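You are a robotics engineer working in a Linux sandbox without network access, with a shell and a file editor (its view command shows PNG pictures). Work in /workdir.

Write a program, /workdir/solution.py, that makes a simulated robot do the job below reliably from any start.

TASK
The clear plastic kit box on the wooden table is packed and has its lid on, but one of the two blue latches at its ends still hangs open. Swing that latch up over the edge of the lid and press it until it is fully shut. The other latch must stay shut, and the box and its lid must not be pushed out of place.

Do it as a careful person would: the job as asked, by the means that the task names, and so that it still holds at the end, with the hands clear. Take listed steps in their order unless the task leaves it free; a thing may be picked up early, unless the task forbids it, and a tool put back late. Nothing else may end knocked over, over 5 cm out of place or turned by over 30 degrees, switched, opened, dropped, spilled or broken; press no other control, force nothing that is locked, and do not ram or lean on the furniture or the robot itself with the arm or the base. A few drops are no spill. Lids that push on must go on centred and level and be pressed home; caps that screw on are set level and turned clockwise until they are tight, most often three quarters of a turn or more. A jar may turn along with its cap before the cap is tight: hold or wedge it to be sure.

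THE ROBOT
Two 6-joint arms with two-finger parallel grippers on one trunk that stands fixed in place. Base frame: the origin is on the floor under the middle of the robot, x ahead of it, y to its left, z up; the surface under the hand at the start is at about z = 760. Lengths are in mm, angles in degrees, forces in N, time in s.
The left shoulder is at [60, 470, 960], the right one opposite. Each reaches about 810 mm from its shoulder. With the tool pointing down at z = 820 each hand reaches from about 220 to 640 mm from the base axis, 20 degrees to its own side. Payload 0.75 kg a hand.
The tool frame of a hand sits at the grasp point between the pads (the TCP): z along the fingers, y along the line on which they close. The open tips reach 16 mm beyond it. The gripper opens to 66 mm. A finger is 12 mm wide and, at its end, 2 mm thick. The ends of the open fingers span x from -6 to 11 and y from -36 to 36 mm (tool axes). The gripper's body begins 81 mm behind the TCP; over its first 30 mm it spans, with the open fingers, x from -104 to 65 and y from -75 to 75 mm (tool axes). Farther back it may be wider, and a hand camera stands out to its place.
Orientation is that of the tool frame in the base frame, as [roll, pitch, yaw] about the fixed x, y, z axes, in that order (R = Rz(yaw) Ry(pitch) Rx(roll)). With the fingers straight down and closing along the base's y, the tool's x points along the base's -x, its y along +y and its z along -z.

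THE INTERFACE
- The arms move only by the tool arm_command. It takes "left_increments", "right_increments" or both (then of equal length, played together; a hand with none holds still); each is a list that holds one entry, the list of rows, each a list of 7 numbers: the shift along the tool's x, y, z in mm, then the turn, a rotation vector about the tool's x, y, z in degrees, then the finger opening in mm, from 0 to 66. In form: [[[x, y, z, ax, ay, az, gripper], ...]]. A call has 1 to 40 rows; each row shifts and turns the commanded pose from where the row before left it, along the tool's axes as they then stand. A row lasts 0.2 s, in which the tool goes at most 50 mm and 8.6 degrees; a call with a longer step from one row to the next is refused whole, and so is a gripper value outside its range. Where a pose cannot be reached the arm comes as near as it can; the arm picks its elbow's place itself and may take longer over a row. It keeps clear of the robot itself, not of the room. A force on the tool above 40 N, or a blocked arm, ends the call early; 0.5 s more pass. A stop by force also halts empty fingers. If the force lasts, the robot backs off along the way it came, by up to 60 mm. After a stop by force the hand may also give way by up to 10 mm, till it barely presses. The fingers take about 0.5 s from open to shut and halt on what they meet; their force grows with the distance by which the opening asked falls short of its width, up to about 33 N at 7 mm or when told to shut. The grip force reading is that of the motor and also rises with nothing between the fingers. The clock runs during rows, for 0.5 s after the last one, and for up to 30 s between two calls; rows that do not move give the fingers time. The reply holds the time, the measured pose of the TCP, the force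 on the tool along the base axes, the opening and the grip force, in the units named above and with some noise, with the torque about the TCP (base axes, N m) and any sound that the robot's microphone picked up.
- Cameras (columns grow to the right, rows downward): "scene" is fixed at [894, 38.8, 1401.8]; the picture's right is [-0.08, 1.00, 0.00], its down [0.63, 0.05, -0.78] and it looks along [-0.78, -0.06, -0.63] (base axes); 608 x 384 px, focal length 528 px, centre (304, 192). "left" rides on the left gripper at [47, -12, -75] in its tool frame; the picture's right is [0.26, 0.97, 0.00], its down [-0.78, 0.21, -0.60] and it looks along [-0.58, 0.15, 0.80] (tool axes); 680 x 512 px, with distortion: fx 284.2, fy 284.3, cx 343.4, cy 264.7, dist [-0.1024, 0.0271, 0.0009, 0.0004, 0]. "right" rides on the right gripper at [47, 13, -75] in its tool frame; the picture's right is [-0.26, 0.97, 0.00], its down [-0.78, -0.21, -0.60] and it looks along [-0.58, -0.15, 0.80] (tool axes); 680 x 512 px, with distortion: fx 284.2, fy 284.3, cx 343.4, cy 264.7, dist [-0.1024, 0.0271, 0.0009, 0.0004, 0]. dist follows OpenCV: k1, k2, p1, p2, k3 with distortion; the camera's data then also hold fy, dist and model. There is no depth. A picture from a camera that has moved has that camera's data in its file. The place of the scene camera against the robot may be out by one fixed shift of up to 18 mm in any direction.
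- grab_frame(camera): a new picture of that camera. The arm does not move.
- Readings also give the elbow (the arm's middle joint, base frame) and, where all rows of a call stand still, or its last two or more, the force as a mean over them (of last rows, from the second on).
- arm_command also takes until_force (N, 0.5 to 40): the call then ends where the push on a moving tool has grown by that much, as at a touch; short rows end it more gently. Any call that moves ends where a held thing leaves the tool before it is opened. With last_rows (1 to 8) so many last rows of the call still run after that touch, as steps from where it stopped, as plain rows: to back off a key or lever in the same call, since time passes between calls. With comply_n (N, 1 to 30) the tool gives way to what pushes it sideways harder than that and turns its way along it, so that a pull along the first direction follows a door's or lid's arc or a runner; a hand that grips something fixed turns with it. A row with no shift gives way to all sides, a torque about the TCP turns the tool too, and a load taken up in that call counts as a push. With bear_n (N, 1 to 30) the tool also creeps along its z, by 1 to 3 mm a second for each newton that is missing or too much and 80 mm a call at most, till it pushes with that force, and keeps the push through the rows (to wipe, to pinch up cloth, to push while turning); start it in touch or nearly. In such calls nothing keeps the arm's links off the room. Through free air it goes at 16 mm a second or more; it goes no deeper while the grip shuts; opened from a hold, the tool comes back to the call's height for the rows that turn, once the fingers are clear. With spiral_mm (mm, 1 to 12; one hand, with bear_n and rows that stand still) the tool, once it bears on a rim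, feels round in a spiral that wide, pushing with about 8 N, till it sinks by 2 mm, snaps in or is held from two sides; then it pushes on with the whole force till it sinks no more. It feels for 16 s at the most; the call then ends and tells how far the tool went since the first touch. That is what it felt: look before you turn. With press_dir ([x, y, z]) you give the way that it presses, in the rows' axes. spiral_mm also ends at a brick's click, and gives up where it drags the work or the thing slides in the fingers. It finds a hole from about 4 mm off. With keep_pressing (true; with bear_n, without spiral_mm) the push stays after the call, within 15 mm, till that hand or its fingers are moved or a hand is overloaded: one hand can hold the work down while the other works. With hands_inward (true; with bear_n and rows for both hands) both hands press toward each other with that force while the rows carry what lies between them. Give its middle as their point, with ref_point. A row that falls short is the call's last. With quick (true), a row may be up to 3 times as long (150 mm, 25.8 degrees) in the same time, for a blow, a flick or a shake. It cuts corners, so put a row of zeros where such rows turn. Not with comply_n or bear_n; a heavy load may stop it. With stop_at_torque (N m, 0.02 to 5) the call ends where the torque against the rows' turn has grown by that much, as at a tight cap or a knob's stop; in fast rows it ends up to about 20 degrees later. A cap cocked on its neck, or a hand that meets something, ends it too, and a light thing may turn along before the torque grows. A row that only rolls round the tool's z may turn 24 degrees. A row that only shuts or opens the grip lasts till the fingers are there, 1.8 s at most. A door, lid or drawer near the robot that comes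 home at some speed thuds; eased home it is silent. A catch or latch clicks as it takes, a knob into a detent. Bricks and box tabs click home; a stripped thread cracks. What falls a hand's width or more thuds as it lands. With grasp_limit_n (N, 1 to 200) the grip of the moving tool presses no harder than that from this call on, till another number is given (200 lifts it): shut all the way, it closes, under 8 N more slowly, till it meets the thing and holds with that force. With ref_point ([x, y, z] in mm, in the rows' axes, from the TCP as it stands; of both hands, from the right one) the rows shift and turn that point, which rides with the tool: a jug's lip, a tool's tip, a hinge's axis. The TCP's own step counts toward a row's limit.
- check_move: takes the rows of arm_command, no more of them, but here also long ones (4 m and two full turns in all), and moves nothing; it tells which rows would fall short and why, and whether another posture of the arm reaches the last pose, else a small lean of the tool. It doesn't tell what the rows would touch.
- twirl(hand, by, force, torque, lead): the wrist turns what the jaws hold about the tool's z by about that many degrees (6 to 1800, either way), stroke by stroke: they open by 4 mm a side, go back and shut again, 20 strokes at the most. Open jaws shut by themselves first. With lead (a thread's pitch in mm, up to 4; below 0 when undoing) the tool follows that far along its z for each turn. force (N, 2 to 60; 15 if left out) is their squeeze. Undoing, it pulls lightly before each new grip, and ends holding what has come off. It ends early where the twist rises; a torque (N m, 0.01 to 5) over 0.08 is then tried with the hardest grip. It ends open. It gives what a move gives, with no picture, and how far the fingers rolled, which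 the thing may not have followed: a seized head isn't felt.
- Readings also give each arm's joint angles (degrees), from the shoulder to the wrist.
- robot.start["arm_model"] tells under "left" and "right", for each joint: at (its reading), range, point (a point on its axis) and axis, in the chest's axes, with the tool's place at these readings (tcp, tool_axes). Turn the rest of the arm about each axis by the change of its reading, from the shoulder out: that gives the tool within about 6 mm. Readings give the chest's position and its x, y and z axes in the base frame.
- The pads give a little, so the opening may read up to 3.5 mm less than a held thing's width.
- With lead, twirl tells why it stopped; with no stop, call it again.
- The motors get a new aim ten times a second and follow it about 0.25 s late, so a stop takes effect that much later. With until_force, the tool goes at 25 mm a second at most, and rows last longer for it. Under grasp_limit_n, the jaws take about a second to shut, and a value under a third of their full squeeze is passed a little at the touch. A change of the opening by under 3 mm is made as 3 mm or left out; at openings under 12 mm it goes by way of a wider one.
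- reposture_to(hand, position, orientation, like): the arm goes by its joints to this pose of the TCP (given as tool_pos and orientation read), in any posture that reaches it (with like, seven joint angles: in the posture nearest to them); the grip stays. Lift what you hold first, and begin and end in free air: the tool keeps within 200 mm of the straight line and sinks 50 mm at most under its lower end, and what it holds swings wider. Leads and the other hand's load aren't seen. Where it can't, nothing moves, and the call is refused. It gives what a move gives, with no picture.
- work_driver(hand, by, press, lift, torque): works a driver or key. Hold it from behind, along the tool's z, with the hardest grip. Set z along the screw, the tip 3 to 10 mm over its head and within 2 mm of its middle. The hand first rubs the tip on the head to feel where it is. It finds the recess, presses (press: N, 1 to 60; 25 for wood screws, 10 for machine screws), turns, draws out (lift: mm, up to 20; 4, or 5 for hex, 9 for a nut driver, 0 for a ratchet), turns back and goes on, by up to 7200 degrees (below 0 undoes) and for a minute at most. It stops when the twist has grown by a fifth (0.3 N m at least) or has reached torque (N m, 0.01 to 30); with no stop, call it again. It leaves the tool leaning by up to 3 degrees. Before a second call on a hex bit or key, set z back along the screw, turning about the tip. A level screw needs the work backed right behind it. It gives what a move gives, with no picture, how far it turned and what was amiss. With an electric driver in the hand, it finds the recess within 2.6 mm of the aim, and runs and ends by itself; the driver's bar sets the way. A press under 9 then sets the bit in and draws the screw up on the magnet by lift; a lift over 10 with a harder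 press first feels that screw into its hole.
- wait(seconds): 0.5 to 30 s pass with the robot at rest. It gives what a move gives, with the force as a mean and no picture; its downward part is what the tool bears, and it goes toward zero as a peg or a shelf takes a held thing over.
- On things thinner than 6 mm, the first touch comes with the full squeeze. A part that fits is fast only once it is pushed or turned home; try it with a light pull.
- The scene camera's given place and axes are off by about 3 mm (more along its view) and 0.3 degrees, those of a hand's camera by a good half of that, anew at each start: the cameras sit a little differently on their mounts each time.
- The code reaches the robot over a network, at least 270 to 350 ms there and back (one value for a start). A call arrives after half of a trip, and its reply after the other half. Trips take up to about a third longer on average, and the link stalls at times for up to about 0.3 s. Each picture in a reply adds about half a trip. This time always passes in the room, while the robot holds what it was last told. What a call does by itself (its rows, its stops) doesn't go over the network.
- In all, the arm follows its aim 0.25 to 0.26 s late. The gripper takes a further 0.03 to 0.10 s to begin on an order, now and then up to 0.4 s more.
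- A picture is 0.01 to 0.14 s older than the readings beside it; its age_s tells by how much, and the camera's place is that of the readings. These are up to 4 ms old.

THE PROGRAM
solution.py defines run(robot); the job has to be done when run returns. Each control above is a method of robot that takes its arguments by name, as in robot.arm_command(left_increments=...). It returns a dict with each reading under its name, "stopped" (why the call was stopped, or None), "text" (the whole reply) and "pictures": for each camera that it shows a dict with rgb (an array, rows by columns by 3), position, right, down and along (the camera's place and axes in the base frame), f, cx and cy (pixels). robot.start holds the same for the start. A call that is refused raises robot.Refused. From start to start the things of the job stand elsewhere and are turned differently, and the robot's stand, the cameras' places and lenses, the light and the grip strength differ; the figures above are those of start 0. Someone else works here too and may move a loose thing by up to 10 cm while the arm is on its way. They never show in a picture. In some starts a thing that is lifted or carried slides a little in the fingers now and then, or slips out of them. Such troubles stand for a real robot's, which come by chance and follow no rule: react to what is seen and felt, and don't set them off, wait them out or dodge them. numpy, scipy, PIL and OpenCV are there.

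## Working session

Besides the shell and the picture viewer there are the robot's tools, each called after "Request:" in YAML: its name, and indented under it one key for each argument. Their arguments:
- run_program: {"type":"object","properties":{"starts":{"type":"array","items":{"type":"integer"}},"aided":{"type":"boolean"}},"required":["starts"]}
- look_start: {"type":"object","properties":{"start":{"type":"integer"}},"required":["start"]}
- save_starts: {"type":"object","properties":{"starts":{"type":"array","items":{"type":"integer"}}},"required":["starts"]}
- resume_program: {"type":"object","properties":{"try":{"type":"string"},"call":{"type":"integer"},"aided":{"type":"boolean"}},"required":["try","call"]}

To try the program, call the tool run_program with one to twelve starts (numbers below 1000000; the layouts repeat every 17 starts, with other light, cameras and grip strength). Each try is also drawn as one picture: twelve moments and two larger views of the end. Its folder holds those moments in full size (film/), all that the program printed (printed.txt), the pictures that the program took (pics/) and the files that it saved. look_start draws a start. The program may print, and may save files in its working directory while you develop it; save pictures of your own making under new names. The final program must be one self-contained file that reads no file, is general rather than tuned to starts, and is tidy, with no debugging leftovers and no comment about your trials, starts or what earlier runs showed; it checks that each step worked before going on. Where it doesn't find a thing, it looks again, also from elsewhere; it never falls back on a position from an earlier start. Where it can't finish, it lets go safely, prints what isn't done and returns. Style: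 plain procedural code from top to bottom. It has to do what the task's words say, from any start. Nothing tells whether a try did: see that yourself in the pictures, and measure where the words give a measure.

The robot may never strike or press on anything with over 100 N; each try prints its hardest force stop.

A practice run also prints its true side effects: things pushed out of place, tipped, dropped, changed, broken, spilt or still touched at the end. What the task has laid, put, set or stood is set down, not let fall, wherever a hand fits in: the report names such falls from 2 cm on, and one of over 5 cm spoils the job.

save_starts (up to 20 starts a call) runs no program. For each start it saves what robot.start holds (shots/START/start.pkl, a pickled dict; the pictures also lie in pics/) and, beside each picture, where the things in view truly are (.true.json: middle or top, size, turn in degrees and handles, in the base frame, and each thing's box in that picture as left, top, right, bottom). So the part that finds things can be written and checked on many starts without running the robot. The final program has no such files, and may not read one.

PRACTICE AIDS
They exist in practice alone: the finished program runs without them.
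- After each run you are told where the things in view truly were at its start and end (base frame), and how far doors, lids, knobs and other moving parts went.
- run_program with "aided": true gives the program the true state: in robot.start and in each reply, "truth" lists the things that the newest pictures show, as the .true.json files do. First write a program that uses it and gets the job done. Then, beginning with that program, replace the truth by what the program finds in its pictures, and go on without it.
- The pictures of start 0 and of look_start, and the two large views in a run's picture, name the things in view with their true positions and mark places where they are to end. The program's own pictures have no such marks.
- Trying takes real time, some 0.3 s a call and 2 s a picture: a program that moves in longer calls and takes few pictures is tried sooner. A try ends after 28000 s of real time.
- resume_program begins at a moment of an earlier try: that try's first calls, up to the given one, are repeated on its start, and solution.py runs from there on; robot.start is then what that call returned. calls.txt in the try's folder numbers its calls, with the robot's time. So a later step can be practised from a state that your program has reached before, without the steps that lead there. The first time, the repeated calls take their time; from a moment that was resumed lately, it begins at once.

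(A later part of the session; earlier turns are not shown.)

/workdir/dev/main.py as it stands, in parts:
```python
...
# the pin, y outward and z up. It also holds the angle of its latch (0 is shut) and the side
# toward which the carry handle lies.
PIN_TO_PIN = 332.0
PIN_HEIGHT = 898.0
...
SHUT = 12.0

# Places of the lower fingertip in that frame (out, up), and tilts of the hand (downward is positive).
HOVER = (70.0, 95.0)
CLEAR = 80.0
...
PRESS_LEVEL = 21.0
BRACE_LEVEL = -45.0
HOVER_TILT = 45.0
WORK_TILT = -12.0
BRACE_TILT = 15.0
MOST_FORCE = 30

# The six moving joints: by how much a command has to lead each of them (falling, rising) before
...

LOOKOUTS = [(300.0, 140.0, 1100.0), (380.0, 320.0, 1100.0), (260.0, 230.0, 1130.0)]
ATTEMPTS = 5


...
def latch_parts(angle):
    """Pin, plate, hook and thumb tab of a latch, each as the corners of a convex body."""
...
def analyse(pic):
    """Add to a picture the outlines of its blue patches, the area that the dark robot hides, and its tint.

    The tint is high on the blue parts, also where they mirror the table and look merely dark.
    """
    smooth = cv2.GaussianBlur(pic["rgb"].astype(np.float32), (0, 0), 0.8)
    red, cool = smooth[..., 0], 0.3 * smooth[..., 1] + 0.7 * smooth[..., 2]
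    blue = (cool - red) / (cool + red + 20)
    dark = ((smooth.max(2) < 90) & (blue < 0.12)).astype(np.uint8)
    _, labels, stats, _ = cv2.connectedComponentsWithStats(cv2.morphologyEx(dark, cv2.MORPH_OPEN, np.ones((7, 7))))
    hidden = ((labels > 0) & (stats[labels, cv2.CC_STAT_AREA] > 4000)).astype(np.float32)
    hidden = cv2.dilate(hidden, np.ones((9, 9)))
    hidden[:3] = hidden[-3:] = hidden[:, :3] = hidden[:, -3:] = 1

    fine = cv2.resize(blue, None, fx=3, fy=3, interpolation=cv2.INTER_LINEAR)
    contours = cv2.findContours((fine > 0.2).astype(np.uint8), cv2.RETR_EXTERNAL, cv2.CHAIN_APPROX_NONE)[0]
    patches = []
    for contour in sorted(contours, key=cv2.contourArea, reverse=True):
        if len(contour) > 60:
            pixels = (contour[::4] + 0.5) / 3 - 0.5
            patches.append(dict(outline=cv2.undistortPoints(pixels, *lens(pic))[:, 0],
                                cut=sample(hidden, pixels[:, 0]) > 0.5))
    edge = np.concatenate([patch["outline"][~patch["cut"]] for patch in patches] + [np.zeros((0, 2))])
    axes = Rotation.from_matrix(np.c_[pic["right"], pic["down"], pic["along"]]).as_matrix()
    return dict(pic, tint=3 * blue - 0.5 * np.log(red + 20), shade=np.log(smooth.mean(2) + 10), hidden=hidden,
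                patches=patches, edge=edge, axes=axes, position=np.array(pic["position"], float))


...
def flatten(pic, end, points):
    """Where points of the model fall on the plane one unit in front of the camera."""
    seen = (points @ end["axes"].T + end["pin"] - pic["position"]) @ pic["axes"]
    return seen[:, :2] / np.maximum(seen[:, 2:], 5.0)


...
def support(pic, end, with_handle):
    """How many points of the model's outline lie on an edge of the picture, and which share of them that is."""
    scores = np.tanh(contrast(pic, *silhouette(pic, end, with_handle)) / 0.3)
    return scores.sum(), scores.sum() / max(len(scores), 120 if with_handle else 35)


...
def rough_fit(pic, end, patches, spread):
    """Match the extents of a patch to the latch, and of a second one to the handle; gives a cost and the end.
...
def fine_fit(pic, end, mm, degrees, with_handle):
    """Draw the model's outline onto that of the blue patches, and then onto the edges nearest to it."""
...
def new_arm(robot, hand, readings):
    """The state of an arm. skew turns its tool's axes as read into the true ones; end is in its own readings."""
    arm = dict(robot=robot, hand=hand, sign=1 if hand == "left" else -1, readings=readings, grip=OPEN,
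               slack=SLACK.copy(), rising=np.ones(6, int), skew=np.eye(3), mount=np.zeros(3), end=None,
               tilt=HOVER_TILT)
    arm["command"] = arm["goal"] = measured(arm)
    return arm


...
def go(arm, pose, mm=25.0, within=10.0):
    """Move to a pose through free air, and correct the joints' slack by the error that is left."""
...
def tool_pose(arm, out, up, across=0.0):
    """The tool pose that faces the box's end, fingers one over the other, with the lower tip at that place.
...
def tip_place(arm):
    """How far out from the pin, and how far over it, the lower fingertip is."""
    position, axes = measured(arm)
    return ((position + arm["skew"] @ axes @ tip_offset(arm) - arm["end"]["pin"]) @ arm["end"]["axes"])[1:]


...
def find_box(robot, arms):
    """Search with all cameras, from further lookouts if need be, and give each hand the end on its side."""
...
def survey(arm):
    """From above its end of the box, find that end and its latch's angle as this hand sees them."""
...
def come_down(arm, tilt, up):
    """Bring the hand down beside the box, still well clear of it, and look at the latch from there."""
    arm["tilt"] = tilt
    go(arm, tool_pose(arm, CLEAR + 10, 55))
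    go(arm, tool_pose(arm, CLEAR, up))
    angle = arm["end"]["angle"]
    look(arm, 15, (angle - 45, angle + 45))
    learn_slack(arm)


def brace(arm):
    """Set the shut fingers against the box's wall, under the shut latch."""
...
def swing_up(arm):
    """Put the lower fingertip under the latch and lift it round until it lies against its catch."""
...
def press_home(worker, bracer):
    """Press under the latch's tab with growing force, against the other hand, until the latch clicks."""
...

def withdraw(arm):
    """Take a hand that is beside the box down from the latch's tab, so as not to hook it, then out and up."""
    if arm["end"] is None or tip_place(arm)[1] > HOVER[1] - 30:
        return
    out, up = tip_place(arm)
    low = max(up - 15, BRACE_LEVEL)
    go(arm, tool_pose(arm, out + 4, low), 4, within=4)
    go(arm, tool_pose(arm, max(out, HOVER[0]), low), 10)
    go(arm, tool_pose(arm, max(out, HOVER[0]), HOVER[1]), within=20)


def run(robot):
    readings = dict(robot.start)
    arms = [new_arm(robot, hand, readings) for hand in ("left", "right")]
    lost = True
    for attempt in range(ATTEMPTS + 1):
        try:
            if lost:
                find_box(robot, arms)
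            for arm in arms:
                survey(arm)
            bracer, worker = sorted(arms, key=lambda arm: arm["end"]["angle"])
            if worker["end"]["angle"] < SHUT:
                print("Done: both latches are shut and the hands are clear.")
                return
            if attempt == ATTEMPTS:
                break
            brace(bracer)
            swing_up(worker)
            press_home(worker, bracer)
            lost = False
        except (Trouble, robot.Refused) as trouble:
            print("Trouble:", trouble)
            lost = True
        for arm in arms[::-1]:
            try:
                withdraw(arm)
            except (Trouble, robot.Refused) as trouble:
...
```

Request:
run_program:
  starts: [8,10,9]
  aided: true

```text
start 8: the program ran to its end; ended at 304 s after 161 calls; force stops 0; side effects: none; picture: runs/012_start8/film.png
truly, at the start (base frame, mm): table box left latch middle [470.0, -27.0, 879.0], turned to 148.0 degrees (shut 0.0, open 150.0); table box carry handle middle [457.0, -200.0, 927.0], turned to -0.0 degrees (shut 0.0, open 92.0); box lid middle [470.0, -200.0, 916.0], turned -90.0 degrees; storage box middle [470.0, -200.0, 840.0], turned -90.0 degrees; hand weight middle [470.0, -200.0, 798.0], turned -90.0 degrees; table box right latch middle [470.0, -370.0, 918.0], turned to -0.0 degrees (shut 0.0, open 150.0)
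truly, at the end (base frame, mm): table box left latch middle [470.0, -26.0, 918.0], turned to -0.0 degrees (shut 0.0, open 150.0); table box right latch middle [471.0, -365.0, 918.0], turned to -0.0 degrees (shut 0.0, open 150.0); table box carry handle middle [457.0, -195.0, 927.0], turned to -0.0 degrees (shut 0.0, open 92.0); box lid middle [470.0, -195.0, 916.0], turned -90.0 degrees; storage box middle [470.0, -196.0, 840.0], turned -90.0 degrees; hand weight middle [470.0, -195.0, 798.0], turned -90.0 degrees
truly, parts that move: table box left latch turns from 0 (shut) to 150 (open) degrees: 148 at the start, -0 to 148.2 on the way, -0 at the end; table box carry handle turns from 0 (shut) to 92 (open) degrees: -0 at the start, -0 to -0 on the way, -0 at the end; table box right latch turns from 0 (shut) to 150 (open) degrees: -0 at the start, -0 to -0 on the way, -0 at the end
[470.0, -30.0, 898.0] F [-2.  2. -8.] 
262.7 L look    tip [ 0.9 19.7  8.5] pin [480.4 -22.2 906.1] [1.6 0.8] yaw 1.5 ang 28 q 0.77 0.72 | true 26.4 [470.0, -30.0, 898.0] F [-15.  11.   7.] 
268.3 L look    tip [-0.3 14.7 16.1] pin [480.3 -19.9 906.5] [ 1.5 -0.8] yaw -0.4 ang 26 q 0.72 0.61 | true 25.9 [470.0, -29.0, 898.0] F [ 13.  -6. -11.] 
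270.8 R push3   tip [ -1.3 -19.5 -41.5] pin [ 475.4 -365.3  901.6] [-1.   1.2] yaw -0.8 ang 1  | true -0.0 [470.0, -361.0, 898.0] F [-6.  0. -1.] 
272.0 L push4   tip [-2.5 12.6 18.8] pin [480.3 -19.9 906.5] [ 1.5 -0.8] yaw -0.4 ang 26  | true 19.9 [469.0, -29.0, 898.0] F [-17.  14.   4.] 
273.3 R push3   tip [ -1.4 -19.5 -41.3] pin [ 475.4 -365.3  901.6] [-1.   1.2] yaw -0.8 ang 1  | true -0.0 [470.0, -361.0, 898.0] F [-4. -2. -1.] 
274.5 L push6   tip [-1.8 11.6 19.4] pin [480.3 -19.9 906.5] [ 1.5 -0.8] yaw -0.4 ang 26  | true 17.4 [470.0, -29.0, 898.0] F [-18.  17.   6.] 
275.8 R push4   tip [ -1.4 -19.3 -41.3] pin [ 475.4 -365.3  901.6] [-1.   1.2] yaw -0.8 ang 1  | true -0.0 [470.0, -362.0, 898.0] F [ 0. -3. -2.] 
   >> ['heard: click']
277.0 L push8   tip [-5.5  5.4 21.8] pin [480.3 -19.9 906.5] [ 1.5 -0.8] yaw -0.4 ang 26  | true -0.0 [470.0, -30.0, 898.0] F [-14.  11.   5.] 
278.2 L push4   tip [-6.   4.9 21.9] pin [480.3 -19.9 906.5] [ 1.5 -0.8] yaw -0.4 ang 26  | true -0.0 [470.0, -30.0, 898.0] F [-8.  9.  0.] 
279.5 R push2   tip [ -1.4 -19.2 -41.2] pin [ 475.4 -365.3  901.6] [-1.   1.2] yaw -0.8 ang 1  | true -0.0 [470.0, -362.0, 898.0] F [-8.  0. -1.] 
280.7 L push0   tip [-5.6  5.1 22.1] pin [480.3 -19.9 906.5] [ 1.5 -0.8] yaw -0.4 ang 26  | true -0.0 [470.0, -30.0, 898.0] F [ 1. -0. -2.] 
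282.0 R push0   tip [ -1.5 -19.2 -40.6] pin [ 475.4 -365.3  901.6] [-1.   1.2] yaw -0.8 ang 1  | true -0.0 [470.0, -362.0, 898.0] F [-2.  0. -1.] 
288.4 L withdraw tip [ 0.2 70.9 97.1] pin [480.3 -19.9 906.5] [ 1.5 -0.8] yaw -0.4 ang 26  | true -0.0 [470.0, -30.0, 898.0] F [ -1.  -1. -10.] 
294.9 R withdraw tip [ 0.4 73.5 94.1] pin [ 475.4 -365.3  901.6] [-1.   1.2] yaw -0.8 ang 1  | true -0.0 [471.0, -362.0, 898.0] F [-1.  2. -8.] 
297.0 R survey  tip [10.1 77.8 96.1] pin [ 471.8 -362.3  902.6] [-1.2  0.9] yaw -0.2 ang -0 q 0.90 0.92 | true -0.0 [471.0, -362.0, 898.0] F [ 0. -1. -7.] [ 0.5  0.5 -3. ]
302.9 L survey  tip [-1.7 80.3 98.3] pin [469.2 -27.1 903.4] [1.6 0.2] yaw 0.1 ang 0 q 0.93 0.94 | true -0.0 [470.0, -30.0, 898.0] F [-20.  14.  -7.] [-2.   1.5  3. ]
Done: both latches are shut and the hands are clear.

start 10: the program ran to its end; ended at 301 s after 164 calls; force stops 0; side effects: none; picture: runs/012_start10/film.png
truly, at the start (base frame, mm): table box left latch middle [520.0, 23.0, 879.0], turned to 148.0 degrees (shut 0.0, open 150.0); table box carry handle middle [507.0, -150.0, 927.0], turned to -0.0 degrees (shut 0.0, open 92.0); box lid middle [520.0, -150.0, 916.0], turned -90.0 degrees; storage box middle [520.0, -150.0, 840.0], turned -90.0 degrees; table box right latch middle [520.0, -320.0, 918.0], turned to -0.0 degrees (shut 0.0, open 150.0); hand weight middle [520.0, -150.0, 798.0], turned -90.0 degrees
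truly, at the end (base frame, mm): table box left latch middle [519.0, 25.0, 918.0], turned to -0.0 degrees (shut 0.0, open 150.0); table box right latch middle [521.0, -315.0, 918.0], turned to -0.0 degrees (shut 0.0, open 150.0); table box carry handle middle [507.0, -145.0, 927.0], turned to -0.0 degrees (shut 0.0, open 92.0); box lid middle [520.0, -145.0, 916.0], turned -90.0 degrees; storage box middle [520.0, -145.0, 840.0], turned -90.0 degrees; hand weight middle [520.0, -145.0, 798.0], turned -90.0 degrees
truly, parts that move: table box left latch turns from 0 (shut) to 150 (open) degrees: 148 at the start, -0 to 148.2 on the way, -0 at the end; table box carry handle turns from 0 (shut) to 92 (open) degrees: -0 at the start, -0 to -0 on the way, -0 at the end; table box right latch turns from 0 (shut) to 150 (open) degrees: -0 at the start, -0 to -0 on the way, -0 at the end
w -4.3 ang 24  | true 20.3 [520.0, 21.0, 898.0] F [-17.  11.   5.] 
266.4 R push3   tip [ -0.5 -20.9 -42.2] pin [ 521.2 -313.3  907.3] [-0.6 -0.3] yaw 1.4 ang 3  | true -0.0 [520.0, -311.0, 898.0] F [ 2. -5. -4.] 
267.6 L push6   tip [-1.1 13.9 17.1] pin [498.6   6.8 884.6] [-4.8 -0.2] yaw -4.3 ang 24  | true 20.2 [520.0, 21.0, 898.0] F [-10.  11.   3.] 
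268.9 R push4   tip [ -0.5 -20.9 -42.2] pin [ 521.2 -313.3  907.3] [-0.6 -0.3] yaw 1.4 ang 3  | true -0.0 [520.0, -311.0, 898.0] F [ 1. -6. -3.] 
270.1 L push8   tip [-1.2 13.6 17.1] pin [498.6   6.8 884.6] [-4.8 -0.2] yaw -4.3 ang 24  | true 19.6 [520.0, 21.0, 898.0] F [-5. 12.  1.] 
271.3 R push6   tip [ -0.8 -20.8 -42.2] pin [ 521.2 -313.3  907.3] [-0.6 -0.3] yaw 1.4 ang 3  | true -0.0 [521.0, -311.0, 898.0] F [-7. -6. -1.] 
272.5 L push10  tip [-0.9 13.2 17.5] pin [498.6   6.8 884.6] [-4.8 -0.2] yaw -4.3 ang 24  | true 17.9 [520.0, 21.0, 898.0] F [-4. 13.  2.] 
273.8 R push8   tip [ -0.6 -20.8 -42.2] pin [ 521.2 -313.3  907.3] [-0.6 -0.3] yaw 1.4 ang 3  | true -0.0 [521.0, -311.0, 898.0] F [  8. -11.  -2.] 
   >> ['heard: click']
275.0 L push12  tip [-4.5  7.  19.3] pin [498.6   6.8 884.6] [-4.8 -0.2] yaw -4.3 ang 24  | true -0.0 [519.0, 21.0, 898.0] F [-10.  14.   3.] 
276.2 L push6   tip [-4.5  7.  19.3] pin [498.6   6.8 884.6] [-4.8 -0.2] yaw -4.3 ang 24  | true -0.0 [519.0, 21.0, 898.0] F [-2.  8. -2.] 
277.4 R push4   tip [ -0.8 -20.9 -42.2] pin [ 521.2 -313.3  907.3] [-0.6 -0.3] yaw 1.4 ang 3  | true -0.0 [521.0, -311.0, 898.0] F [-3. -5. -2.] 
278.6 L push0   tip [-4.4  7.2 19.5] pin [498.6   6.8 884.6] [-4.8 -0.2] yaw -4.3 ang 24  | true -0.0 [519.0, 21.0, 898.0] F [ 1.  0. -1.] 
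279.9 R push0   tip [ -0.9 -21.1 -41.6] pin [ 521.2 -313.3  907.3] [-0.6 -0.3] yaw 1.4 ang 3  | true -0.0 [521.0, -311.0, 898.0] F [-7.  0. -0.] 
286.0 L withdraw tip [-0.3 71.2 96.5] pin [498.6   6.8 884.6] [-4.8 -0.2] yaw -4.3 ang 24  | true -0.0 [519.0, 21.0, 898.0] F [ 7. -2. -8.] 
292.5 R withdraw tip [ 0.7 71.6 93.4] pin [ 521.2 -313.3  907.3] [-0.6 -0.3] yaw 1.4 ang 3  | true -0.0 [521.0, -311.0, 898.0] F [-3.  3. -8.] 
294.7 R survey  tip [ 13.5  75.6 100.9] pin [ 518.9 -310.8  902.1] [-0.6 -1.3] yaw 1.5 ang -0 q 0.92 0.93 | true -0.0 [521.0, -311.0, 898.0] F [-1. -1. -8.] [ 2.5  1.  -1. ]
300.6 L survey  tip [-26.4  64.5  91. ] pin [513.9  16.5 886.1] [-4.3  2.3] yaw 0.4 ang -0 q 0.93 0.90 | true -0.0 [519.0, 21.0, 898.0] F [-20.  12.  -5.] [ 2.   0.5 -1. ]
Done: both latches are shut and the hands are clear.

start 9: the program ran to its end; ended at 306 s after 160 calls; force stops 0; side effects: none; picture: runs/012_start9/film.png
truly, at the start (base frame, mm): table box left latch middle [470.0, 23.0, 879.0], turned to 148.0 degrees (shut 0.0, open 150.0); table box carry handle middle [457.0, -150.0, 927.0], turned to -0.0 degrees (shut 0.0, open 92.0); box lid middle [470.0, -150.0, 916.0], turned -90.0 degrees; storage box middle [470.0, -150.0, 840.0], turned -90.0 degrees; hand weight middle [470.0, -150.0, 798.0], turned -90.0 degrees; table box right latch middle [470.0, -320.0, 918.0], turned to -0.0 degrees (shut 0.0, open 150.0)
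truly, at the end (base frame, mm): table box left latch middle [470.0, 26.0, 918.0], turned to -0.0 degrees (shut 0.0, open 150.0); table box right latch middle [472.0, -314.0, 918.0], turned to -0.0 degrees (shut 0.0, open 150.0); table box carry handle middle [458.0, -144.0, 927.0], turned to -0.0 degrees (shut 0.0, open 92.0); box lid middle [471.0, -144.0, 916.0], turned -90.0 degrees; storage box middle [471.0, -144.0, 840.0], turned -90.0 degrees; hand weight middle [471.0, -144.0, 798.0], turned -90.0 degrees
truly, parts that move: table box left latch turns from 0 (shut) to 150 (open) degrees: 148 at the start, -0 to 148.2 on the way, -0 at the end; table box carry handle turns from 0 (shut) to 92 (open) degrees: -0 at the start, -0 to -0 on the way, -0 at the end; table box right latch turns from 0 (shut) to 150 (open) degrees: -0 at the start, -0 to -0 on the way, -0 at the end
[492.9  37.9 910.3] [2.9 1.6] yaw 3.6 ang 25  | true 23.4 [470.0, 22.0, 898.0] F [ 2.  3. -2.] 
269.4 R push3   tip [ -1.2 -22.  -41.4] pin [ 476.8 -317.3  896.9] [-0.5 -2. ] yaw -3.1 ang 0  | true -0.0 [472.0, -310.0, 898.0] F [-6. -3. -1.] 
270.7 L push6   tip [-0.1 14.7 16.1] pin [492.9  37.9 910.3] [2.9 1.6] yaw 3.6 ang 25  | true 23.2 [470.0, 22.0, 898.0] F [-3.  7. -2.] 
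271.9 R push4   tip [ -1.3 -22.  -41.3] pin [ 476.8 -317.3  896.9] [-0.5 -2. ] yaw -3.1 ang 0  | true -0.0 [472.0, -310.0, 898.0] F [ 2. -5. -2.] 
273.2 L push8   tip [ 0.2 14.  16.7] pin [492.9  37.9 910.3] [2.9 1.6] yaw 3.6 ang 25  | true 21.3 [470.0, 22.0, 898.0] F [-9. 12.  1.] 
274.5 R push6   tip [ -1.4 -22.  -41.3] pin [ 476.8 -317.3  896.9] [-0.5 -2. ] yaw -3.1 ang 0  | true -0.0 [472.0, -310.0, 898.0] F [ 4. -9. -3.] 
275.8 L push10  tip [-0.1 12.8 17.8] pin [492.9  37.9 910.3] [2.9 1.6] yaw 3.6 ang 25  | true 18.0 [470.0, 22.0, 898.0] F [-13.  15.   4.] 
277.1 R push8   tip [ -1.3 -22.  -41.3] pin [ 476.8 -317.3  896.9] [-0.5 -2. ] yaw -3.1 ang 0  | true -0.0 [472.0, -310.0, 898.0] F [ -0. -10.  -3.] 
   >> ['heard: click']
278.4 L push12  tip [-4.3  7.2 18.9] pin [492.9  37.9 910.3] [2.9 1.6] yaw 3.6 ang 25  | true -0.0 [470.0, 22.0, 898.0] F [-6. 12.  1.] 
279.7 L push6   tip [-4.3  7.1 18.8] pin [492.9  37.9 910.3] [2.9 1.6] yaw 3.6 ang 25  | true -0.0 [470.0, 22.0, 898.0] F [-3.  8. -1.] 
281.0 R push4   tip [ -1.3 -22.1 -41.3] pin [ 476.8 -317.3  896.9] [-0.5 -2. ] yaw -3.1 ang 0  | true -0.0 [472.0, -310.0, 898.0] F [-3. -4. -1.] 
282.3 L push0   tip [-4.2  7.2 18.8] pin [492.9  37.9 910.3] [2.9 1.6] yaw 3.6 ang 25  | true -0.0 [470.0, 22.0, 898.0] F [-1.  2. -2.] 
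283.6 R push0   tip [ -1.4 -21.9 -41.1] pin [ 476.8 -317.3  896.9] [-0.5 -2. ] yaw -3.1 ang 0  | true -0.0 [472.0, -310.0, 898.0] F [-3.  0. -0.] 
289.9 L withdraw tip [-0.1 70.8 97.7] pin [492.9  37.9 910.3] [2.9 1.6] yaw 3.6 ang 25  | true -0.0 [470.0, 22.0, 898.0] F [ 5. -1. -9.] 
296.9 R withdraw tip [-0.7 74.6 97.1] pin [ 476.8 -317.3  896.9] [-0.5 -2. ] yaw -3.1 ang 0  | true -0.0 [472.0, -310.0, 898.0] F [ 1.  1. -8.] 
299.2 R survey  tip [13.3 79.8 91.8] pin [ 476.5 -313.1  901.7] [-0.4 -0.6] yaw -3.3 ang -1 q 0.94 0.95 | true -0.0 [472.0, -310.0, 898.0] F [ 0. -2. -8.] [ 1.5 -1.   0.5]
305.4 L survey  tip [ 3.2 84.4 92.8] pin [470.8  27.2 909.4] [3.6 1.4] yaw 0.1 ang 0 q 0.94 0.94 | true -0.0 [470.0, 22.0, 898.0] F [-14.   9.  -3.] [ 2.  2. -1.]
Done: both latches are shut and the hands are clear.
```

```bash
cd /workdir; for d in runs/012_*; do echo $d; grep -v -E "push|slack|click|^\(|R look|brace|R withdraw" $d/printed.txt | sed -E 's/pin \[[^]]*\] \[[^]]*\]//; s/ F \[.*//; s/np.float32//g' | cut -c1-170; done
```

```text
runs/012_start10
search 0.5 [ 750.3  342.9 1459.4] None
search 4 [ 281.  -122.5 1105.4] None
search 4 [ 256.9  170.  1200.4] None
search 0.5 [ 750.3  342.9 1459.4] None
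search 4 [ 252.5 -130.8 1180. ] (array([ 521.3, -330.1,  894.3]), np.float64(3.993029117543866), ((25.876677), (0.71879655)), ((155.43848), (0.88317317)))
 11.6 R survey  tip [13.3 86.7 89.6]  yaw 1.2 ang 0 q 0.91 0.92 | true -0.0 [520.0, -316.0, 898.0]
 16.5 L survey  tip [-11.1  61.9 107.2]  yaw 0.2 ang 148 q 0.80 0.86 | true 148.0 [520.0, 16.0, 898.0]
 52.8 L look    tip [ 21.3  90.4 -21.5]  yaw 0.3 ang 146 q 0.89 0.63 | true 148.0 [520.0, 16.0, 898.0]
 66.1 L look    tip [ -4.8  44.1 -39.6]  yaw -1.4 ang 148 q 0.94 0.65 | true 148.1 [520.0, 17.0, 898.0]
 71.5 L look    tip [ -3.2  -7.2 -39. ]  yaw -2.4 ang 147 q 0.85 0.66 | true 148.2 [520.0, 17.0, 898.0]
 83.4 L look    tip [  0.5  13.5 -15.4]  yaw -2.3 ang 100 q 0.80 0.57 | true 100.8 [520.0, 17.0, 898.0]
Trouble: injected
 90.9 L withdraw tip [ 1.6 71.3 96.9]  yaw -2.3 ang 100  | true 99.1 [520.0, 18.0, 898.0]
search 0.5 [ 750.3  342.9 1459.4] None
search 4 [ 481.1 -475.8 1035.7] (array([ 521.5, -313.4,  906.1]), np.float64(-0.7676035789982443), ((171.09703), (0.895796)), ((282.6435), (0.8539078)))
102.5 R survey  tip [11.3 73.1 91. ]  yaw 1.3 ang -0 q 0.90 0.92 | true -0.0 [520.0, -314.0, 898.0]
107.6 L survey  tip [-15.7  78.1 104.6]  yaw 0.6 ang 96 q 0.91 0.90 | true 99.2 [520.0, 18.0, 898.0]
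145.8 L look    tip [ 18.1  88.7 -20.1]  yaw -0.1 ang 103 q 0.83 0.54 | true 99.3 [520.0, 18.0, 898.0]
155.8 L look    tip [ -4.3  45.8 -26.3]  yaw -2.1 ang 99 q 0.83 0.54 | true 99.4 [520.0, 18.0, 898.0]
161.1 L look    tip [ -1.5  -4.5 -27.2]  yaw -4.2 ang 101 q 0.71 0.48 | true 99.5 [520.0, 19.0, 898.0]
166.7 L look    tip [ -0.9  14.7 -18. ]  yaw -2.7 ang 101 q 0.82 0.58 | true 99.6 [520.0, 19.0, 898.0]
173.2 L look    tip [ 0.7 18.  15.2]  yaw -3.5 ang 32 q 0.67 0.57 | true 30.3 [520.0, 19.0, 898.0]
187.7 L withdraw tip [-0.7 70.7 93.5]  yaw -3.5 ang 32  | true 26.2 [520.0, 19.0, 898.0]
196.5 R survey  tip [ 12.9  76.1 101. ]  yaw 1.3 ang -0 q 0.91 0.92 | true -0.0 [520.0, -313.0, 898.0]
202.4 L survey  tip [-26.   62.6  88.4]  yaw 0.5 ang 26 q 0.77 0.83 | true 26.2 [520.0, 19.0, 898.0]
240.3 L look    tip [ 18.4  85.7 -21.5]  yaw -1.9 ang 33 q 0.68 0.68 | true 26.3 [520.0, 20.0, 898.0]
250.5 L look    tip [-2.5 51.4  7.6]  yaw -3.3 ang 29 q 0.72 0.63 | true 26.4 [520.0, 20.0, 898.0]
254.2 L look    tip [-1.6 16.3  8.6]  yaw -3.3 ang 28 q 0.72 0.64 | true 26.4 [520.0, 21.0, 898.0]
261.5 L look    tip [-1.2 14.7 14.6]  yaw -4.3 ang 24 q 0.72 0.56 | true 24.8 [520.0, 21.0, 898.0]
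286.0 L withdraw tip [-0.3 71.2 96.5]  yaw -4.3 ang 24  | true -0.0 [519.0, 21.0, 898.0]
294.7 R survey  tip [ 13.5  75.6 100.9]  yaw 1.5 ang -0 q 0.92 0.93 | true -0.0 [521.0, -311.0, 898.0]
300.6 L survey  tip [-26.4  64.5  91. ]  yaw 0.4 ang -0 q 0.93 0.90 | true -0.0 [519.0, 21.0, 898.0]
Done: both latches are shut and the hands are clear.
runs/012_start8
search 0.5 [ 677.6  190.7 1519. ] None
search 4 [ 225.3  -85.7 1162.2] None
search 4 [ 231.3   68.7 1129.3] None
search 0.5 [ 677.6  190.7 1519. ] None
search 4 [ 252.2 -131.2 1179.3] None
search 4 [ 251.6  131.8 1182.4] None
search 0.5 [ 677.6  190.7 1519. ] None
search 4 [ 329.6 -310.6 1178.4] (array([ 465.1, -361.8,  894.1]), np.float64(-1.9305074515061715), ((84.44978), (0.7343459)), ((205.25223), (0.8377642)))
 19.8 R survey  tip [20.3 66.2 89. ]  yaw -0.4 ang 0 q 0.91 0.93 | true -0.0 [470.0, -366.0, 898.0]
 25.5 L survey  tip [-22.1  73.8  92.3]  yaw -0.1 ang 148 q 0.92 0.92 | true 148.0 [470.0, -34.0, 898.0]
 64.6 L look    tip [-10.8  77.9 -18.9]  yaw 2.1 ang 148 q 0.88 0.60 | true 148.0 [470.0, -34.0, 898.0]
 75.6 L look    tip [  3.1  42.6 -39.4]  yaw 3.7 ang 147 q 0.91 0.61 | true 148.1 [470.0, -34.0, 898.0]
 82.1 L look    tip [  1.5  -6.8 -39.1]  yaw 3.4 ang 148 q 0.86 0.67 | true 148.2 [470.0, -33.0, 898.0]
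 89.3 L look    tip [ -0.6  13.4 -13.6]  yaw 3.1 ang 96 q 0.81 0.59 | true 96.9 [470.0, -33.0, 898.0]
Trouble: injected
 97.0 L withdraw tip [ 0.2 72.9 99.5]  yaw 3.1 ang 96  | true 95.7 [470.0, -33.0, 898.0]
search 0.5 [ 677.6  190.7 1519. ] None
search 4 [ 427.8 -527.1 1031.2] (array([ 476.6, -363.3,  904.1]), np.float64(-0.2187178924565032), ((172.2751), (0.91150844)), ((286.9038), (0.87470675)))
108.7 R survey  tip [10.8 70.6 92.7]  yaw -0.3 ang 0 q 0.89 0.91 | true -0.0 [470.0, -365.0, 898.0]
113.8 L survey  tip [ 1.  72.8 88.3]  yaw 0.3 ang 94 q 0.91 0.92 | true 95.7 [470.0, -33.0, 898.0]
152.1 L look    tip [-12.4  78.  -19. ]  yaw 1.9 ang 95 q 0.90 0.58 | true 95.9 [470.0, -32.0, 898.0]
165.9 L look    tip [  1.8  44.3 -23.8]  yaw 2.6 ang 96 q 0.89 0.55 | true 96.1 [470.0, -31.0, 898.0]
170.9 L look    tip [  1.9   5.2 -26.1]  yaw 1.6 ang 95 q 0.83 0.61 | true 96.2 [470.0, -31.0, 898.0]
181.2 L look    tip [-0.7 15.1 15. ]  yaw 0.3 ang 25 q 0.77 0.66 | true 25.6 [470.0, -31.0, 898.0]
196.1 L withdraw tip [ 1.3 69.8 96.4]  yaw 0.3 ang 25  | true 26.2 [470.0, -30.0, 898.0]
204.8 R survey  tip [10.8 78.8 98.4]  yaw -0.2 ang -0 q 0.90 0.92 | true -0.0 [470.0, -362.0, 898.0]
210.8 L survey  tip [-1.8 77.8 92.8]  yaw 0.1 ang 27 q 0.89 0.91 | true 26.2 [470.0, -30.0, 898.0]
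248.4 L look    tip [-14.1  70.3 -20.2]  yaw -0.1 ang 25 q 0.78 0.69 | true 26.3 [470.0, -30.0, 898.0]
259.2 L look    tip [ 1.9 47.2  5.8]  yaw -0.4 ang 24 q 0.77 0.74 | true 26.4 [470.0, -30.0, 898.0]
262.7 L look    tip [ 0.9 19.7  8.5]  yaw 1.5 ang 28 q 0.77 0.72 | true 26.4 [470.0, -30.0, 898.0]
268.3 L look    tip [-0.3 14.7 16.1]  yaw -0.4 ang 26 q 0.72 0.61 | true 25.9 [470.0, -29.0, 898.0]
288.4 L withdraw tip [ 0.2 70.9 97.1]  yaw -0.4 ang 26  | true -0.0 [470.0, -30.0, 898.0]
297.0 R survey  tip [10.1 77.8 96.1]  yaw -0.2 ang -0 q 0.90 0.92 | true -0.0 [471.0, -362.0, 898.0]
302.9 L survey  tip [-1.7 80.3 98.3]  yaw 0.1 ang 0 q 0.93 0.94 | true -0.0 [470.0, -30.0, 898.0]
Done: both latches are shut and the hands are clear.
runs/012_start9
search 0.5 [ 280.2  541.  1333.5] None
search 4 [ 291.7  -93.  1105.1] None
search 4 [ 224.1   93.6 1175.9] None
search 0.5 [ 280.2  541.  1333.5] None
search 4 [ 252.1 -129.3 1179.5] None
search 4 [ 253.9  131.8 1180.2] None
search 0.5 [ 280.2  541.  1333.5] None
search 4 [ 329.7 -312.6 1178.4] (array([ 471.7, -312.6,  902.9]), np.float64(0.5014926879173387), ((79.58402), (0.6577192)), ((197.34985), (0.8022352)))
 19.8 R survey  tip [18.9 64.4 90.9]  yaw -3.7 ang -1 q 0.94 0.95 | true -0.0 [470.0, -316.0, 898.0]
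 25.3 L survey  tip [ 9.  71.9 85.7]  yaw -0.8 ang 148 q 0.91 0.93 | true 148.0 [470.0, 16.0, 898.0]
 65.7 L look    tip [-25.5  66.2 -15.2]  yaw 1.1 ang 148 q 0.82 0.59 | true 148.1 [470.0, 17.0, 898.0]
 75.5 L look    tip [  4.   47.6 -40.2]  yaw 4.9 ang 145 q 0.93 0.70 | true 148.1 [470.0, 18.0, 898.0]
 79.7 L look    tip [  3.8  -6.7 -41.9]  yaw 6.4 ang 148 q 0.92 0.86 | true 148.2 [470.0, 18.0, 898.0]
 88.5 L look    tip [ -2.   11.2 -15.8]  yaw 6.2 ang 102 q 0.77 0.52 | true 98.1 [470.0, 18.0, 898.0]
Trouble: injected
 96.1 L withdraw tip [ 0.  71.6 98. ]  yaw 6.2 ang 102  | true 95.1 [470.0, 19.0, 898.0]
search 0.5 [ 280.2  541.  1333.5] None
search 4 [ 426.8 -475.9 1029.3] (array([ 475.2, -319. ,  901.7]), np.float64(-1.7276414573660928), ((181.61087), (0.94098896)), ((304.41397), (0.9169096)))
108.4 R survey  tip [13.7 74.5 92.6]  yaw -3.5 ang -1 q 0.95 0.95 | true -0.0 [471.0, -313.0, 898.0]
113.5 L survey  tip [11.2 64.2 80.6]  yaw -0.0 ang 93 q 0.92 0.94 | true 95.1 [470.0, 19.0, 898.0]
152.2 L look    tip [-24.   67.7 -14.1]  yaw 1.6 ang 95 q 0.79 0.58 | true 95.2 [470.0, 19.0, 898.0]
161.9 L look    tip [  3.7  46.7 -26.3]  yaw 3.5 ang 95 q 0.91 0.63 | true 95.4 [470.0, 19.0, 898.0]
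166.0 L look    tip [  3.2   5.  -22.6]  yaw 4.6 ang 94 q 0.86 0.62 | true 95.4 [470.0, 20.0, 898.0]
176.0 L look    tip [ 0.4 15.5 15.7]  yaw 4.8 ang 24 q 0.84 0.67 | true 25.3 [470.0, 20.0, 898.0]
191.1 L withdraw tip [ 0.4 71.8 94.7]  yaw 4.8 ang 24  | true 26.0 [470.0, 20.0, 898.0]
200.1 R survey  tip [13.2 78.4 92.3]  yaw -3.5 ang -1 q 0.94 0.95 | true -0.0 [471.0, -312.0, 898.0]
206.2 L survey  tip [ 0.7 83.9 93.2]  yaw -0.1 ang 27 q 0.89 0.92 | true 26.0 [470.0, 20.0, 898.0]
244.9 L look    tip [-24.3  65.2 -15.8]  yaw 1.2 ang 29 q 0.87 0.69 | true 26.1 [470.0, 21.0, 898.0]
254.9 L look    tip [ 4.6 49.9  4.9]  yaw 3.7 ang 28 q 0.92 0.91 | true 26.2 [470.0, 21.0, 898.0]
259.6 L look    tip [ 4.3 14.   8. ]  yaw 3.3 ang 25 q 0.86 0.80 | true 26.2 [470.0, 21.0, 898.0]
264.4 L look    tip [ 0.3 17.5 17.7]  yaw 3.6 ang 25 q 0.86 0.72 | true 25.9 [470.0, 22.0, 898.0]
289.9 L withdraw tip [-0.1 70.8 97.7]  yaw 3.6 ang 25  | true -0.0 [470.0, 22.0, 898.0]
299.2 R survey  tip [13.3 79.8 91.8]  yaw -3.3 ang -1 q 0.94 0.95 | true -0.0 [472.0, -310.0, 898.0]
305.4 L survey  tip [ 3.2 84.4 92.8]  yaw 0.1 ang 0 q 0.94 0.94 | true -0.0 [470.0, 22.0, 898.0]
Done: both latches are shut and the hands are clear.
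```

```bash
cd /workdir; cat > /tmp/verd.py <<'E'
import sys,pickle,glob; sys.path.insert(0,'dev')
from main import *
for f in sorted(glob.glob('runs/01[12]*/log.pkl')):
    for tag,h,e,p,now in pickle.load(open(f,'rb')):
        if tag=='survey' and h=='left' and now<40:
            pic=analyse(p);o=[]
            for a in (0,10,25,50):
                g=rough_fit(pic,dict(e,angle=a),[min(pic['patches'],key=lambda q:np.linalg.norm(q['outline'].mean(0)-flatten(pic,e,latch_parts(a)[1]).mean(0)))],[5]*3+[.1]*4)[1]
                g=fine_fit(pic,g,15,4,True);o.append('%.0f: %.0f'%(g['angle'],support(pic,g,True)[0]))
            print(f,now,o)
E
python3 /tmp/verd.py; grep -rh -i "short" runs/*/printed.txt | sort | uniq -c | head
```

```text
runs/011_start1/log.pkl -0.0 ['-0: 318', '0: 318', '26: 101', '73: 168']
runs/011_start2/log.pkl -0.0 ['-0: 311', '-0: 310', '25: 89', '71: 111']
runs/011_start5/log.pkl -0.0 ['0: 318', '0: 317', '25: 89', '73: 170']
runs/011_start6/log.pkl -0.0 ['0: 324', '0: 324', '0: 324', '74: 166']
runs/011_start7/log.pkl -0.0 ['-0: 311', '-0: 311', '27: 124', '74: 166']
runs/011_start9/log.pkl -0.0 ['-0: 368', '-0: 368', '27: 100', '33: 128']
runs/012_start10/log.pkl 26.2 ['4: 170', '24: 287', '24: 288', '53: 207']
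runs/012_start10/log.pkl -0.0 ['-0: 292', '-0: 292', '23: 88', '71: 142']
runs/012_start8/log.pkl 26.2 ['6: 185', '26: 339', '27: 339', '56: 251']
runs/012_start8/log.pkl -0.0 ['-0: 334', '0: 334', '27: 106', '34: 120']
runs/012_start9/log.pkl 26.0 ['7: 191', '7: 191', '27: 361', '54: 206']
runs/012_start9/log.pkl -0.0 ['0: 365', '0: 365', '28: 129', '36: 141']
      1 CHECK left hand would fall short: row 2, 3 (row 2: joint 4 at its end (1 is at the shoulder); short by 4.0 mm and 3.0 degrees; another posture of the arm reaches the last pose)
      1 CHECK left hand would fall short: row 5 (row 5: the arm is stretched; short by 9.0 mm and 3.0 degrees; no clear posture reaches the last pose from here; it does with the tool turned by [-30.0, 4.0, 0.0] degrees about the base axes)
```

```bash
cd /workdir; sed -n 95,300p dev/main.py; awk 'length>120{print FILENAME": "FNR": "length}' dev/main.py; python3 -m pyflakes dev/main.py 2>&1 | head
```

```text
def other_end(end):
    return dict(pin=end["pin"] - PIN_TO_PIN * end["axes"][:, 1], axes=end["axes"] @ turn([0, 0, 180]),
                angle=0.0, side=-end["side"])


def nudged(end, change):
    """The end after a shift, a turn and a swing of its latch, which goes no farther than its stop."""
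    return dict(end, pin=end["pin"] + end["axes"] @ change[:3], axes=end["axes"] @ turn(change[3:6]),
                angle=min(end["angle"] + change[6], HANGING))


# ---------------------------------------------------------------- pictures
def lens(pic):
    matrix = np.array([[pic["f"], 0, pic["cx"]], [0, pic.get("fy", pic["f"]), pic["cy"]], [0, 0, 1.0]])
    return matrix, np.array(pic.get("dist", np.zeros(5)), float)


def pixels_of(pic, flat):
    """Pixels of points on the plane one unit in front of the camera."""
    matrix, (k1, k2, p1, p2, k3) = lens(pic)
    x, y = flat[..., 0], flat[..., 1]
    square = x * x + y * y
    scale = 1 + square * (k1 + square * (k2 + square * k3)) + 2 * p1 * y + 2 * p2 * x
    return np.stack([x * scale + p2 * square, y * scale + p1 * square], -1) * matrix.diagonal()[:2] + matrix[:2, 2]


def project(pic, points):
    """Pixels of points that are given in the camera's axes."""
    return pixels_of(pic, points[:, :2] / points[:, 2:])


def sample(image, pixels):
    return map_coordinates(image, np.moveaxis(pixels, -1, 0)[::-1], order=1, mode="nearest")


def analyse(pic):
    """Add to a picture the outlines of its blue patches, the area that the dark robot hides, and its tint.

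    The tint is high on the blue parts, also where they mirror the table and look merely dark.
    """
    smooth = cv2.GaussianBlur(pic["rgb"].astype(np.float32), (0, 0), 0.8)
    red, cool = smooth[..., 0], 0.3 * smooth[..., 1] + 0.7 * smooth[..., 2]
    blue = (cool - red) / (cool + red + 20)
    dark = ((smooth.max(2) < 90) & (blue < 0.12)).astype(np.uint8)
    _, labels, stats, _ = cv2.connectedComponentsWithStats(cv2.morphologyEx(dark, cv2.MORPH_OPEN, np.ones((7, 7))))
    hidden = ((labels > 0) & (stats[labels, cv2.CC_STAT_AREA] > 4000)).astype(np.float32)
    hidden = cv2.dilate(hidden, np.ones((9, 9)))
    hidden[:3] = hidden[-3:] = hidden[:, :3] = hidden[:, -3:] = 1

    fine = cv2.resize(blue, None, fx=3, fy=3, interpolation=cv2.INTER_LINEAR)
    contours = cv2.findContours((fine > 0.2).astype(np.uint8), cv2.RETR_EXTERNAL, cv2.CHAIN_APPROX_NONE)[0]
    patches = []
    for contour in sorted(contours, key=cv2.contourArea, reverse=True):
        if len(contour) > 60:
            pixels = (contour[::4] + 0.5) / 3 - 0.5
            patches.append(dict(outline=cv2.undistortPoints(pixels, *lens(pic))[:, 0],
                                cut=sample(hidden, pixels[:, 0]) > 0.5))
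    edge = np.concatenate([patch["outline"][~patch["cut"]] for patch in patches] + [np.zeros((0, 2))])
    axes = Rotation.from_matrix(np.c_[pic["right"], pic["down"], pic["along"]]).as_matrix()
    return dict(pic, tint=3 * blue - 0.5 * np.log(red + 20), shade=np.log(smooth.mean(2) + 10), hidden=hidden,
                patches=patches, edge=edge, axes=axes, position=np.array(pic["position"], float))


def take_picture(robot, camera):
    return analyse(robot.grab_frame(camera=camera)["pictures"][camera])


def mount_error(pic, pose):
    """How far a hand's camera sits from its given place (tool axes), told by the open fingers; None if unsure."""
    shifts = block(*[np.arange(-7, 7.1, 0.5)] * 3)
    to_camera = pose[1].T @ pic["axes"]
    scores = []
    for side in (-1, 1):
        corners = FINGER_OUTLINE * [1, side, 1]
        for first, last in zip(corners, corners[1:]):
            points = np.linspace(first, last, 10)[1:-1] @ to_camera + (pose[0] - pic["position"]) @ pic["axes"]
            pixels = project(pic, points)
            slopes = np.array([project(pic, points - axis) - pixels for axis in to_camera])
            along = (pixels[-1] - pixels[0]) / np.linalg.norm(pixels[-1] - pixels[0])
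            places = pixels + np.tensordot(shifts, slopes, 1)
            normal = side * along[::-1] * [1, -1]
            step = sample(pic["shade"], places + normal) - sample(pic["shade"], places - normal)
            scores.append(np.tanh(step / 0.5).mean(1))
    score = np.mean(scores, 0)
    return shifts[score.argmax()] if score.max() > 0.5 else None


# ---------------------------------------------------------------- laying the model on a picture
def flatten(pic, end, points):
    """Where points of the model fall on the plane one unit in front of the camera."""
    seen = (points @ end["axes"].T + end["pin"] - pic["position"]) @ pic["axes"]
    return seen[:, :2] / np.maximum(seen[:, 2:], 5.0)


def hull(flat):
    return flat[cv2.convexHull((flat * 1000).astype(np.float32), returnPoints=False)[:, 0]]


def outside(pic, end, points, part):
    """How many pixels the picture points lie outside a part of the model (below 0: inside)."""
    corners = hull(flatten(pic, end, part))
    sides = np.roll(corners, -1, 0) - corners
    normals = np.c_[sides[:, 1], -sides[:, 0]] / (np.linalg.norm(sides, axis=1)[:, None] + 1e-12)
    return (points @ normals.T - (corners * normals).sum(1)).max(1) * pic["f"]


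def misfit(pic, end, points, with_handle):
    """How many pixels the picture points lie outside the model as a whole."""
    return np.min([outside(pic, end, points, part) for part in blue_parts(end, with_handle)], 0)


def silhouette(pic, end, with_handle):
    """Points along the visible outline of the model, two pixels apart, with the outward normal at each."""
    points, normals = [], []
    for part in blue_parts(end, with_handle):
        corners = np.clip(hull(flatten(pic, end, part)), -3, 3)
        for first, last in zip(corners, np.roll(corners, -1, 0)):
            length = np.linalg.norm(last - first) * pic["f"]
            count = int(round(length / 2))
            points += [first + (last - first) * (k + 0.5) / count for k in range(count)]
            normals += [(last - first)[::-1] * [1, -1] / max(length, 1)] * count
    points, normals = np.reshape(points, (-1, 2)), np.reshape(normals, (-1, 2))
    free = (np.abs(points).max(1) < 1.5) & (sample(pic["hidden"], pixels_of(pic, points)) < 0.5)
    for gap in (0.01, 1.5):
        free &= misfit(pic, end, points + gap * normals, with_handle) > 0
    return points[free], normals[free]


def contrast(pic, points, normals):
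    """By how much the tint is higher just inside these points than just outside."""
    inner, outer = pixels_of(pic, points - normals), pixels_of(pic, points + normals)
    return sample(pic["tint"], inner) - sample(pic["tint"], outer)


def snapped_edge(pic, end, reach, with_handle):
    """The strongest edges of the picture within so many pixels of the model's outline."""
    points, normals = silhouette(pic, end, with_handle)
    places = points + np.multiply.outer(np.arange(-reach, reach + 0.1, 0.5), normals)
    strength = contrast(pic, places, normals)
    return places[strength.argmax(0), range(len(points))][strength.max(0) > 0.15]


def support(pic, end, with_handle):
    """How many points of the model's outline lie on an edge of the picture, and which share of them that is."""
    scores = np.tanh(contrast(pic, *silhouette(pic, end, with_handle)) / 0.3)
    return scores.sum(), scores.sum() / max(len(scores), 120 if with_handle else 35)


def trusted_edge(pic, end):
    """Outline points, less those at the pin's brackets and at a face that mirrors the table."""
    points = pic["edge"]
    for xs in ((38.5, 44), (-44, -38.5)):
        points = points[outside(pic, end, points, block(xs, (-4, 4), (-4, 4))) > 0]
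    swing = turn([-end["angle"], 0, 0])
    face = block((-38, 38), (-9.4, 14.3), (30.1,)) @ swing.T
    view = (pic["position"] - end["pin"]) @ end["axes"] - face.mean(0)
    if end["angle"] > 90 and view @ swing[:, 2] > -0.05 * np.linalg.norm(view):
        points = points[outside(pic, end, points, face) > 2.5]
    return points


def rough_fit(pic, end, patches, spread):
    """Match the extents of a patch to the latch, and of a second one to the handle; gives a cost and the end.

    spread tells how unsure the guess is in shift, turn and swing.
    """
    ring = np.radians(np.arange(0, 360, 30))
    ways = np.array([np.cos(ring), np.sin(ring)]) * pic["f"]
    seen = np.array([(patch["outline"] @ ways).max(0) for patch in patches])
    cut = np.array([patch["cut"][(patch["outline"] @ ways).argmax(0)] for patch in patches])

    def errors(change):
        moved = nudged(end, change)
        bodies = [latch_parts(moved["angle"]), handle_parts(end["side"])][:len(patches)]
        excess = np.array([(flatten(pic, moved, np.concatenate(parts)) @ ways).max(0) for parts in bodies]) - seen
        return np.r_[np.where(cut & (excess > 0), excess / 30, excess / 3).ravel(), change / spread]

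    result = least_squares(errors, np.zeros(7), loss="soft_l1", x_scale=spread, max_nfev=25, ftol=1e-3)
    return result.cost, nudged(end, result.x)


def fine_fit(pic, end, mm, degrees, with_handle):
    """Draw the model's outline onto that of the blue patches, and then onto the edges nearest to it."""
    spread = np.array([mm] * 3 + [degrees] * 3 + [15.0])
    change = np.zeros(7)
    for reach in (15, 8, 5, 3):
        if reach > 6:
            points = pic["edge"][np.abs(misfit(pic, nudged(end, change), pic["edge"], with_handle)) < reach]
        else:
            points = snapped_edge(pic, nudged(end, change), reach, with_handle)
        if len(points) < 20:
            break
        for _ in range(6):
            errors = misfit(pic, nudged(end, change), points, with_handle)
            slopes = np.array([misfit(pic, nudged(end, change + step), points, with_handle) - errors
                               for step in 0.05 * np.eye(7)]).T / 0.05
            weights = 0.1 / ((reach / 5) ** 2 + errors ** 2)
            step = -np.linalg.solve(slopes.T @ (weights[:, None] * slopes) + np.diag(spread ** -2),
                                    slopes.T @ (weights * errors) + change / spread ** 2)
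            change += step
            if np.abs(step).max() < 0.05:
                break
    return nudged(end, change)


def at_lid_level(pic, patch):
python3.13: No module named pyflakes
```

```bash
cd /workdir; python3 - <<'E'
s=open('dev/main.py').read()
def rep(a,b):
    global s
    assert s.count(a)==1,(s.count(a),a)
    s=s.replace(a,b)
a=s.index('def trusted_edge');b=s.index('def rough_fit');s=s[:a]+s[b:]
rep('''               tilt=HOVER_TILT)''','''               tilt=HOVER_TILT, down=False)''')
rep('''    arm["tilt"] = tilt
    go(arm''','''    arm["tilt"], arm["down"] = tilt, True
    go(arm''')
a=s.index('def withdraw(')
s=s[:a]+'''def withdraw(arm):
    """Take a hand down from the latch's tab, so as not to hook it, then out from the box, and then up."""
    out, up = tip_place(arm)
    low = max(up - 15, BRACE_LEVEL)
    go(arm, tool_pose(arm, out + 4, low), 4, within=4)
    go(arm, tool_pose(arm, max(out, HOVER[0]), low), 10)
    go(arm, tool_pose(arm, max(out, HOVER[0]), HOVER[1]), within=20)
    arm["down"] = False


def run(robot):
    readings = dict(robot.start)
    arms = [new_arm(robot, hand, readings) for hand in ("left", "right")]
    lost = True
    for attempts_left in range(ATTEMPTS, -1, -1):
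        try:
            for arm in arms[::-1]:
                if arm["down"]:
                    withdraw(arm)
            if lost:
                find_box(robot, arms)
            for arm in arms:
                survey(arm)
            bracer, worker = sorted(arms, key=lambda arm: arm["end"]["angle"])
            if worker["end"]["angle"] < SHUT:
                print("Done: both latches are shut and the hands are clear.")
                return
            if attempts_left:
                brace(bracer)
                swing_up(worker)
                press_home(worker, bracer)
            lost = False
        except (Trouble, robot.Refused) as trouble:
            print("Trouble:", trouble)
            lost = True
    print("Not done: the latch was not seen to be shut.")
'''
rep('''# Places of the lower fingertip in that frame (out, up), and tilts of the hand (downward is positive).
HOVER''','''# Places of the lower fingertip in that frame, as (out, up) or as one of the two.
HOVER''')
rep('''BRACE_LEVEL = -45.0
HOVER_TILT''','''BRACE_LEVEL = -45.0

# Tilts of the hand; downward is positive.
HOVER_TILT''')
rep('''BRACE_TILT = 15.0
MOST_FORCE = 30
''','''BRACE_TILT = 15.0
''')
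rep('''LOOKOUTS = [(300.0, 140.0, 1100.0), (380.0, 320.0, 1100.0), (260.0, 230.0, 1130.0)]
ATTEMPTS = 5
''','''# Places from which the left hand looks down when the box is not in view; the right one mirrors them.
LOOKOUTS = [(300.0, 140.0, 1100.0), (380.0, 320.0, 1100.0), (260.0, 230.0, 1130.0)]

MOST_FORCE = 30
ATTEMPTS = 5
''')
rep('''# toward which the carry handle lies.
PIN_TO_PIN''','''# toward which the carry handle lies. A latch that reads less than SHUT is past its catch.
PIN_TO_PIN''')
open('dev/main.py','w').write(s)
E
cp dev/main.py solution.py; awk 'length>120{print FILENAME": "FNR": "length}' solution.py; wc -l solution.py
python3 - <<'E'
import ast,re,pickle
s=open('/workdir/solution.py').read();t=ast.parse(s)
for n in t.body:
    for name in ([n.name] if hasattr(n,'name') else [x.id for x in getattr(n,'targets',[])]):
        if len(re.findall(r'\b%s\b'%name,s))<2: print('unused',name)
print(sorted(round(pickle.load(open(f'/workdir/shots/{k}/start.pkl','rb'))[h+'_tool_pos'][2]) for k in range(37) for h in('left','right'))[:8])
E
```

```text
643 solution.py
unused run
[1029, 1029, 1029, 1029, 1029, 1029, 1029, 1029]
```

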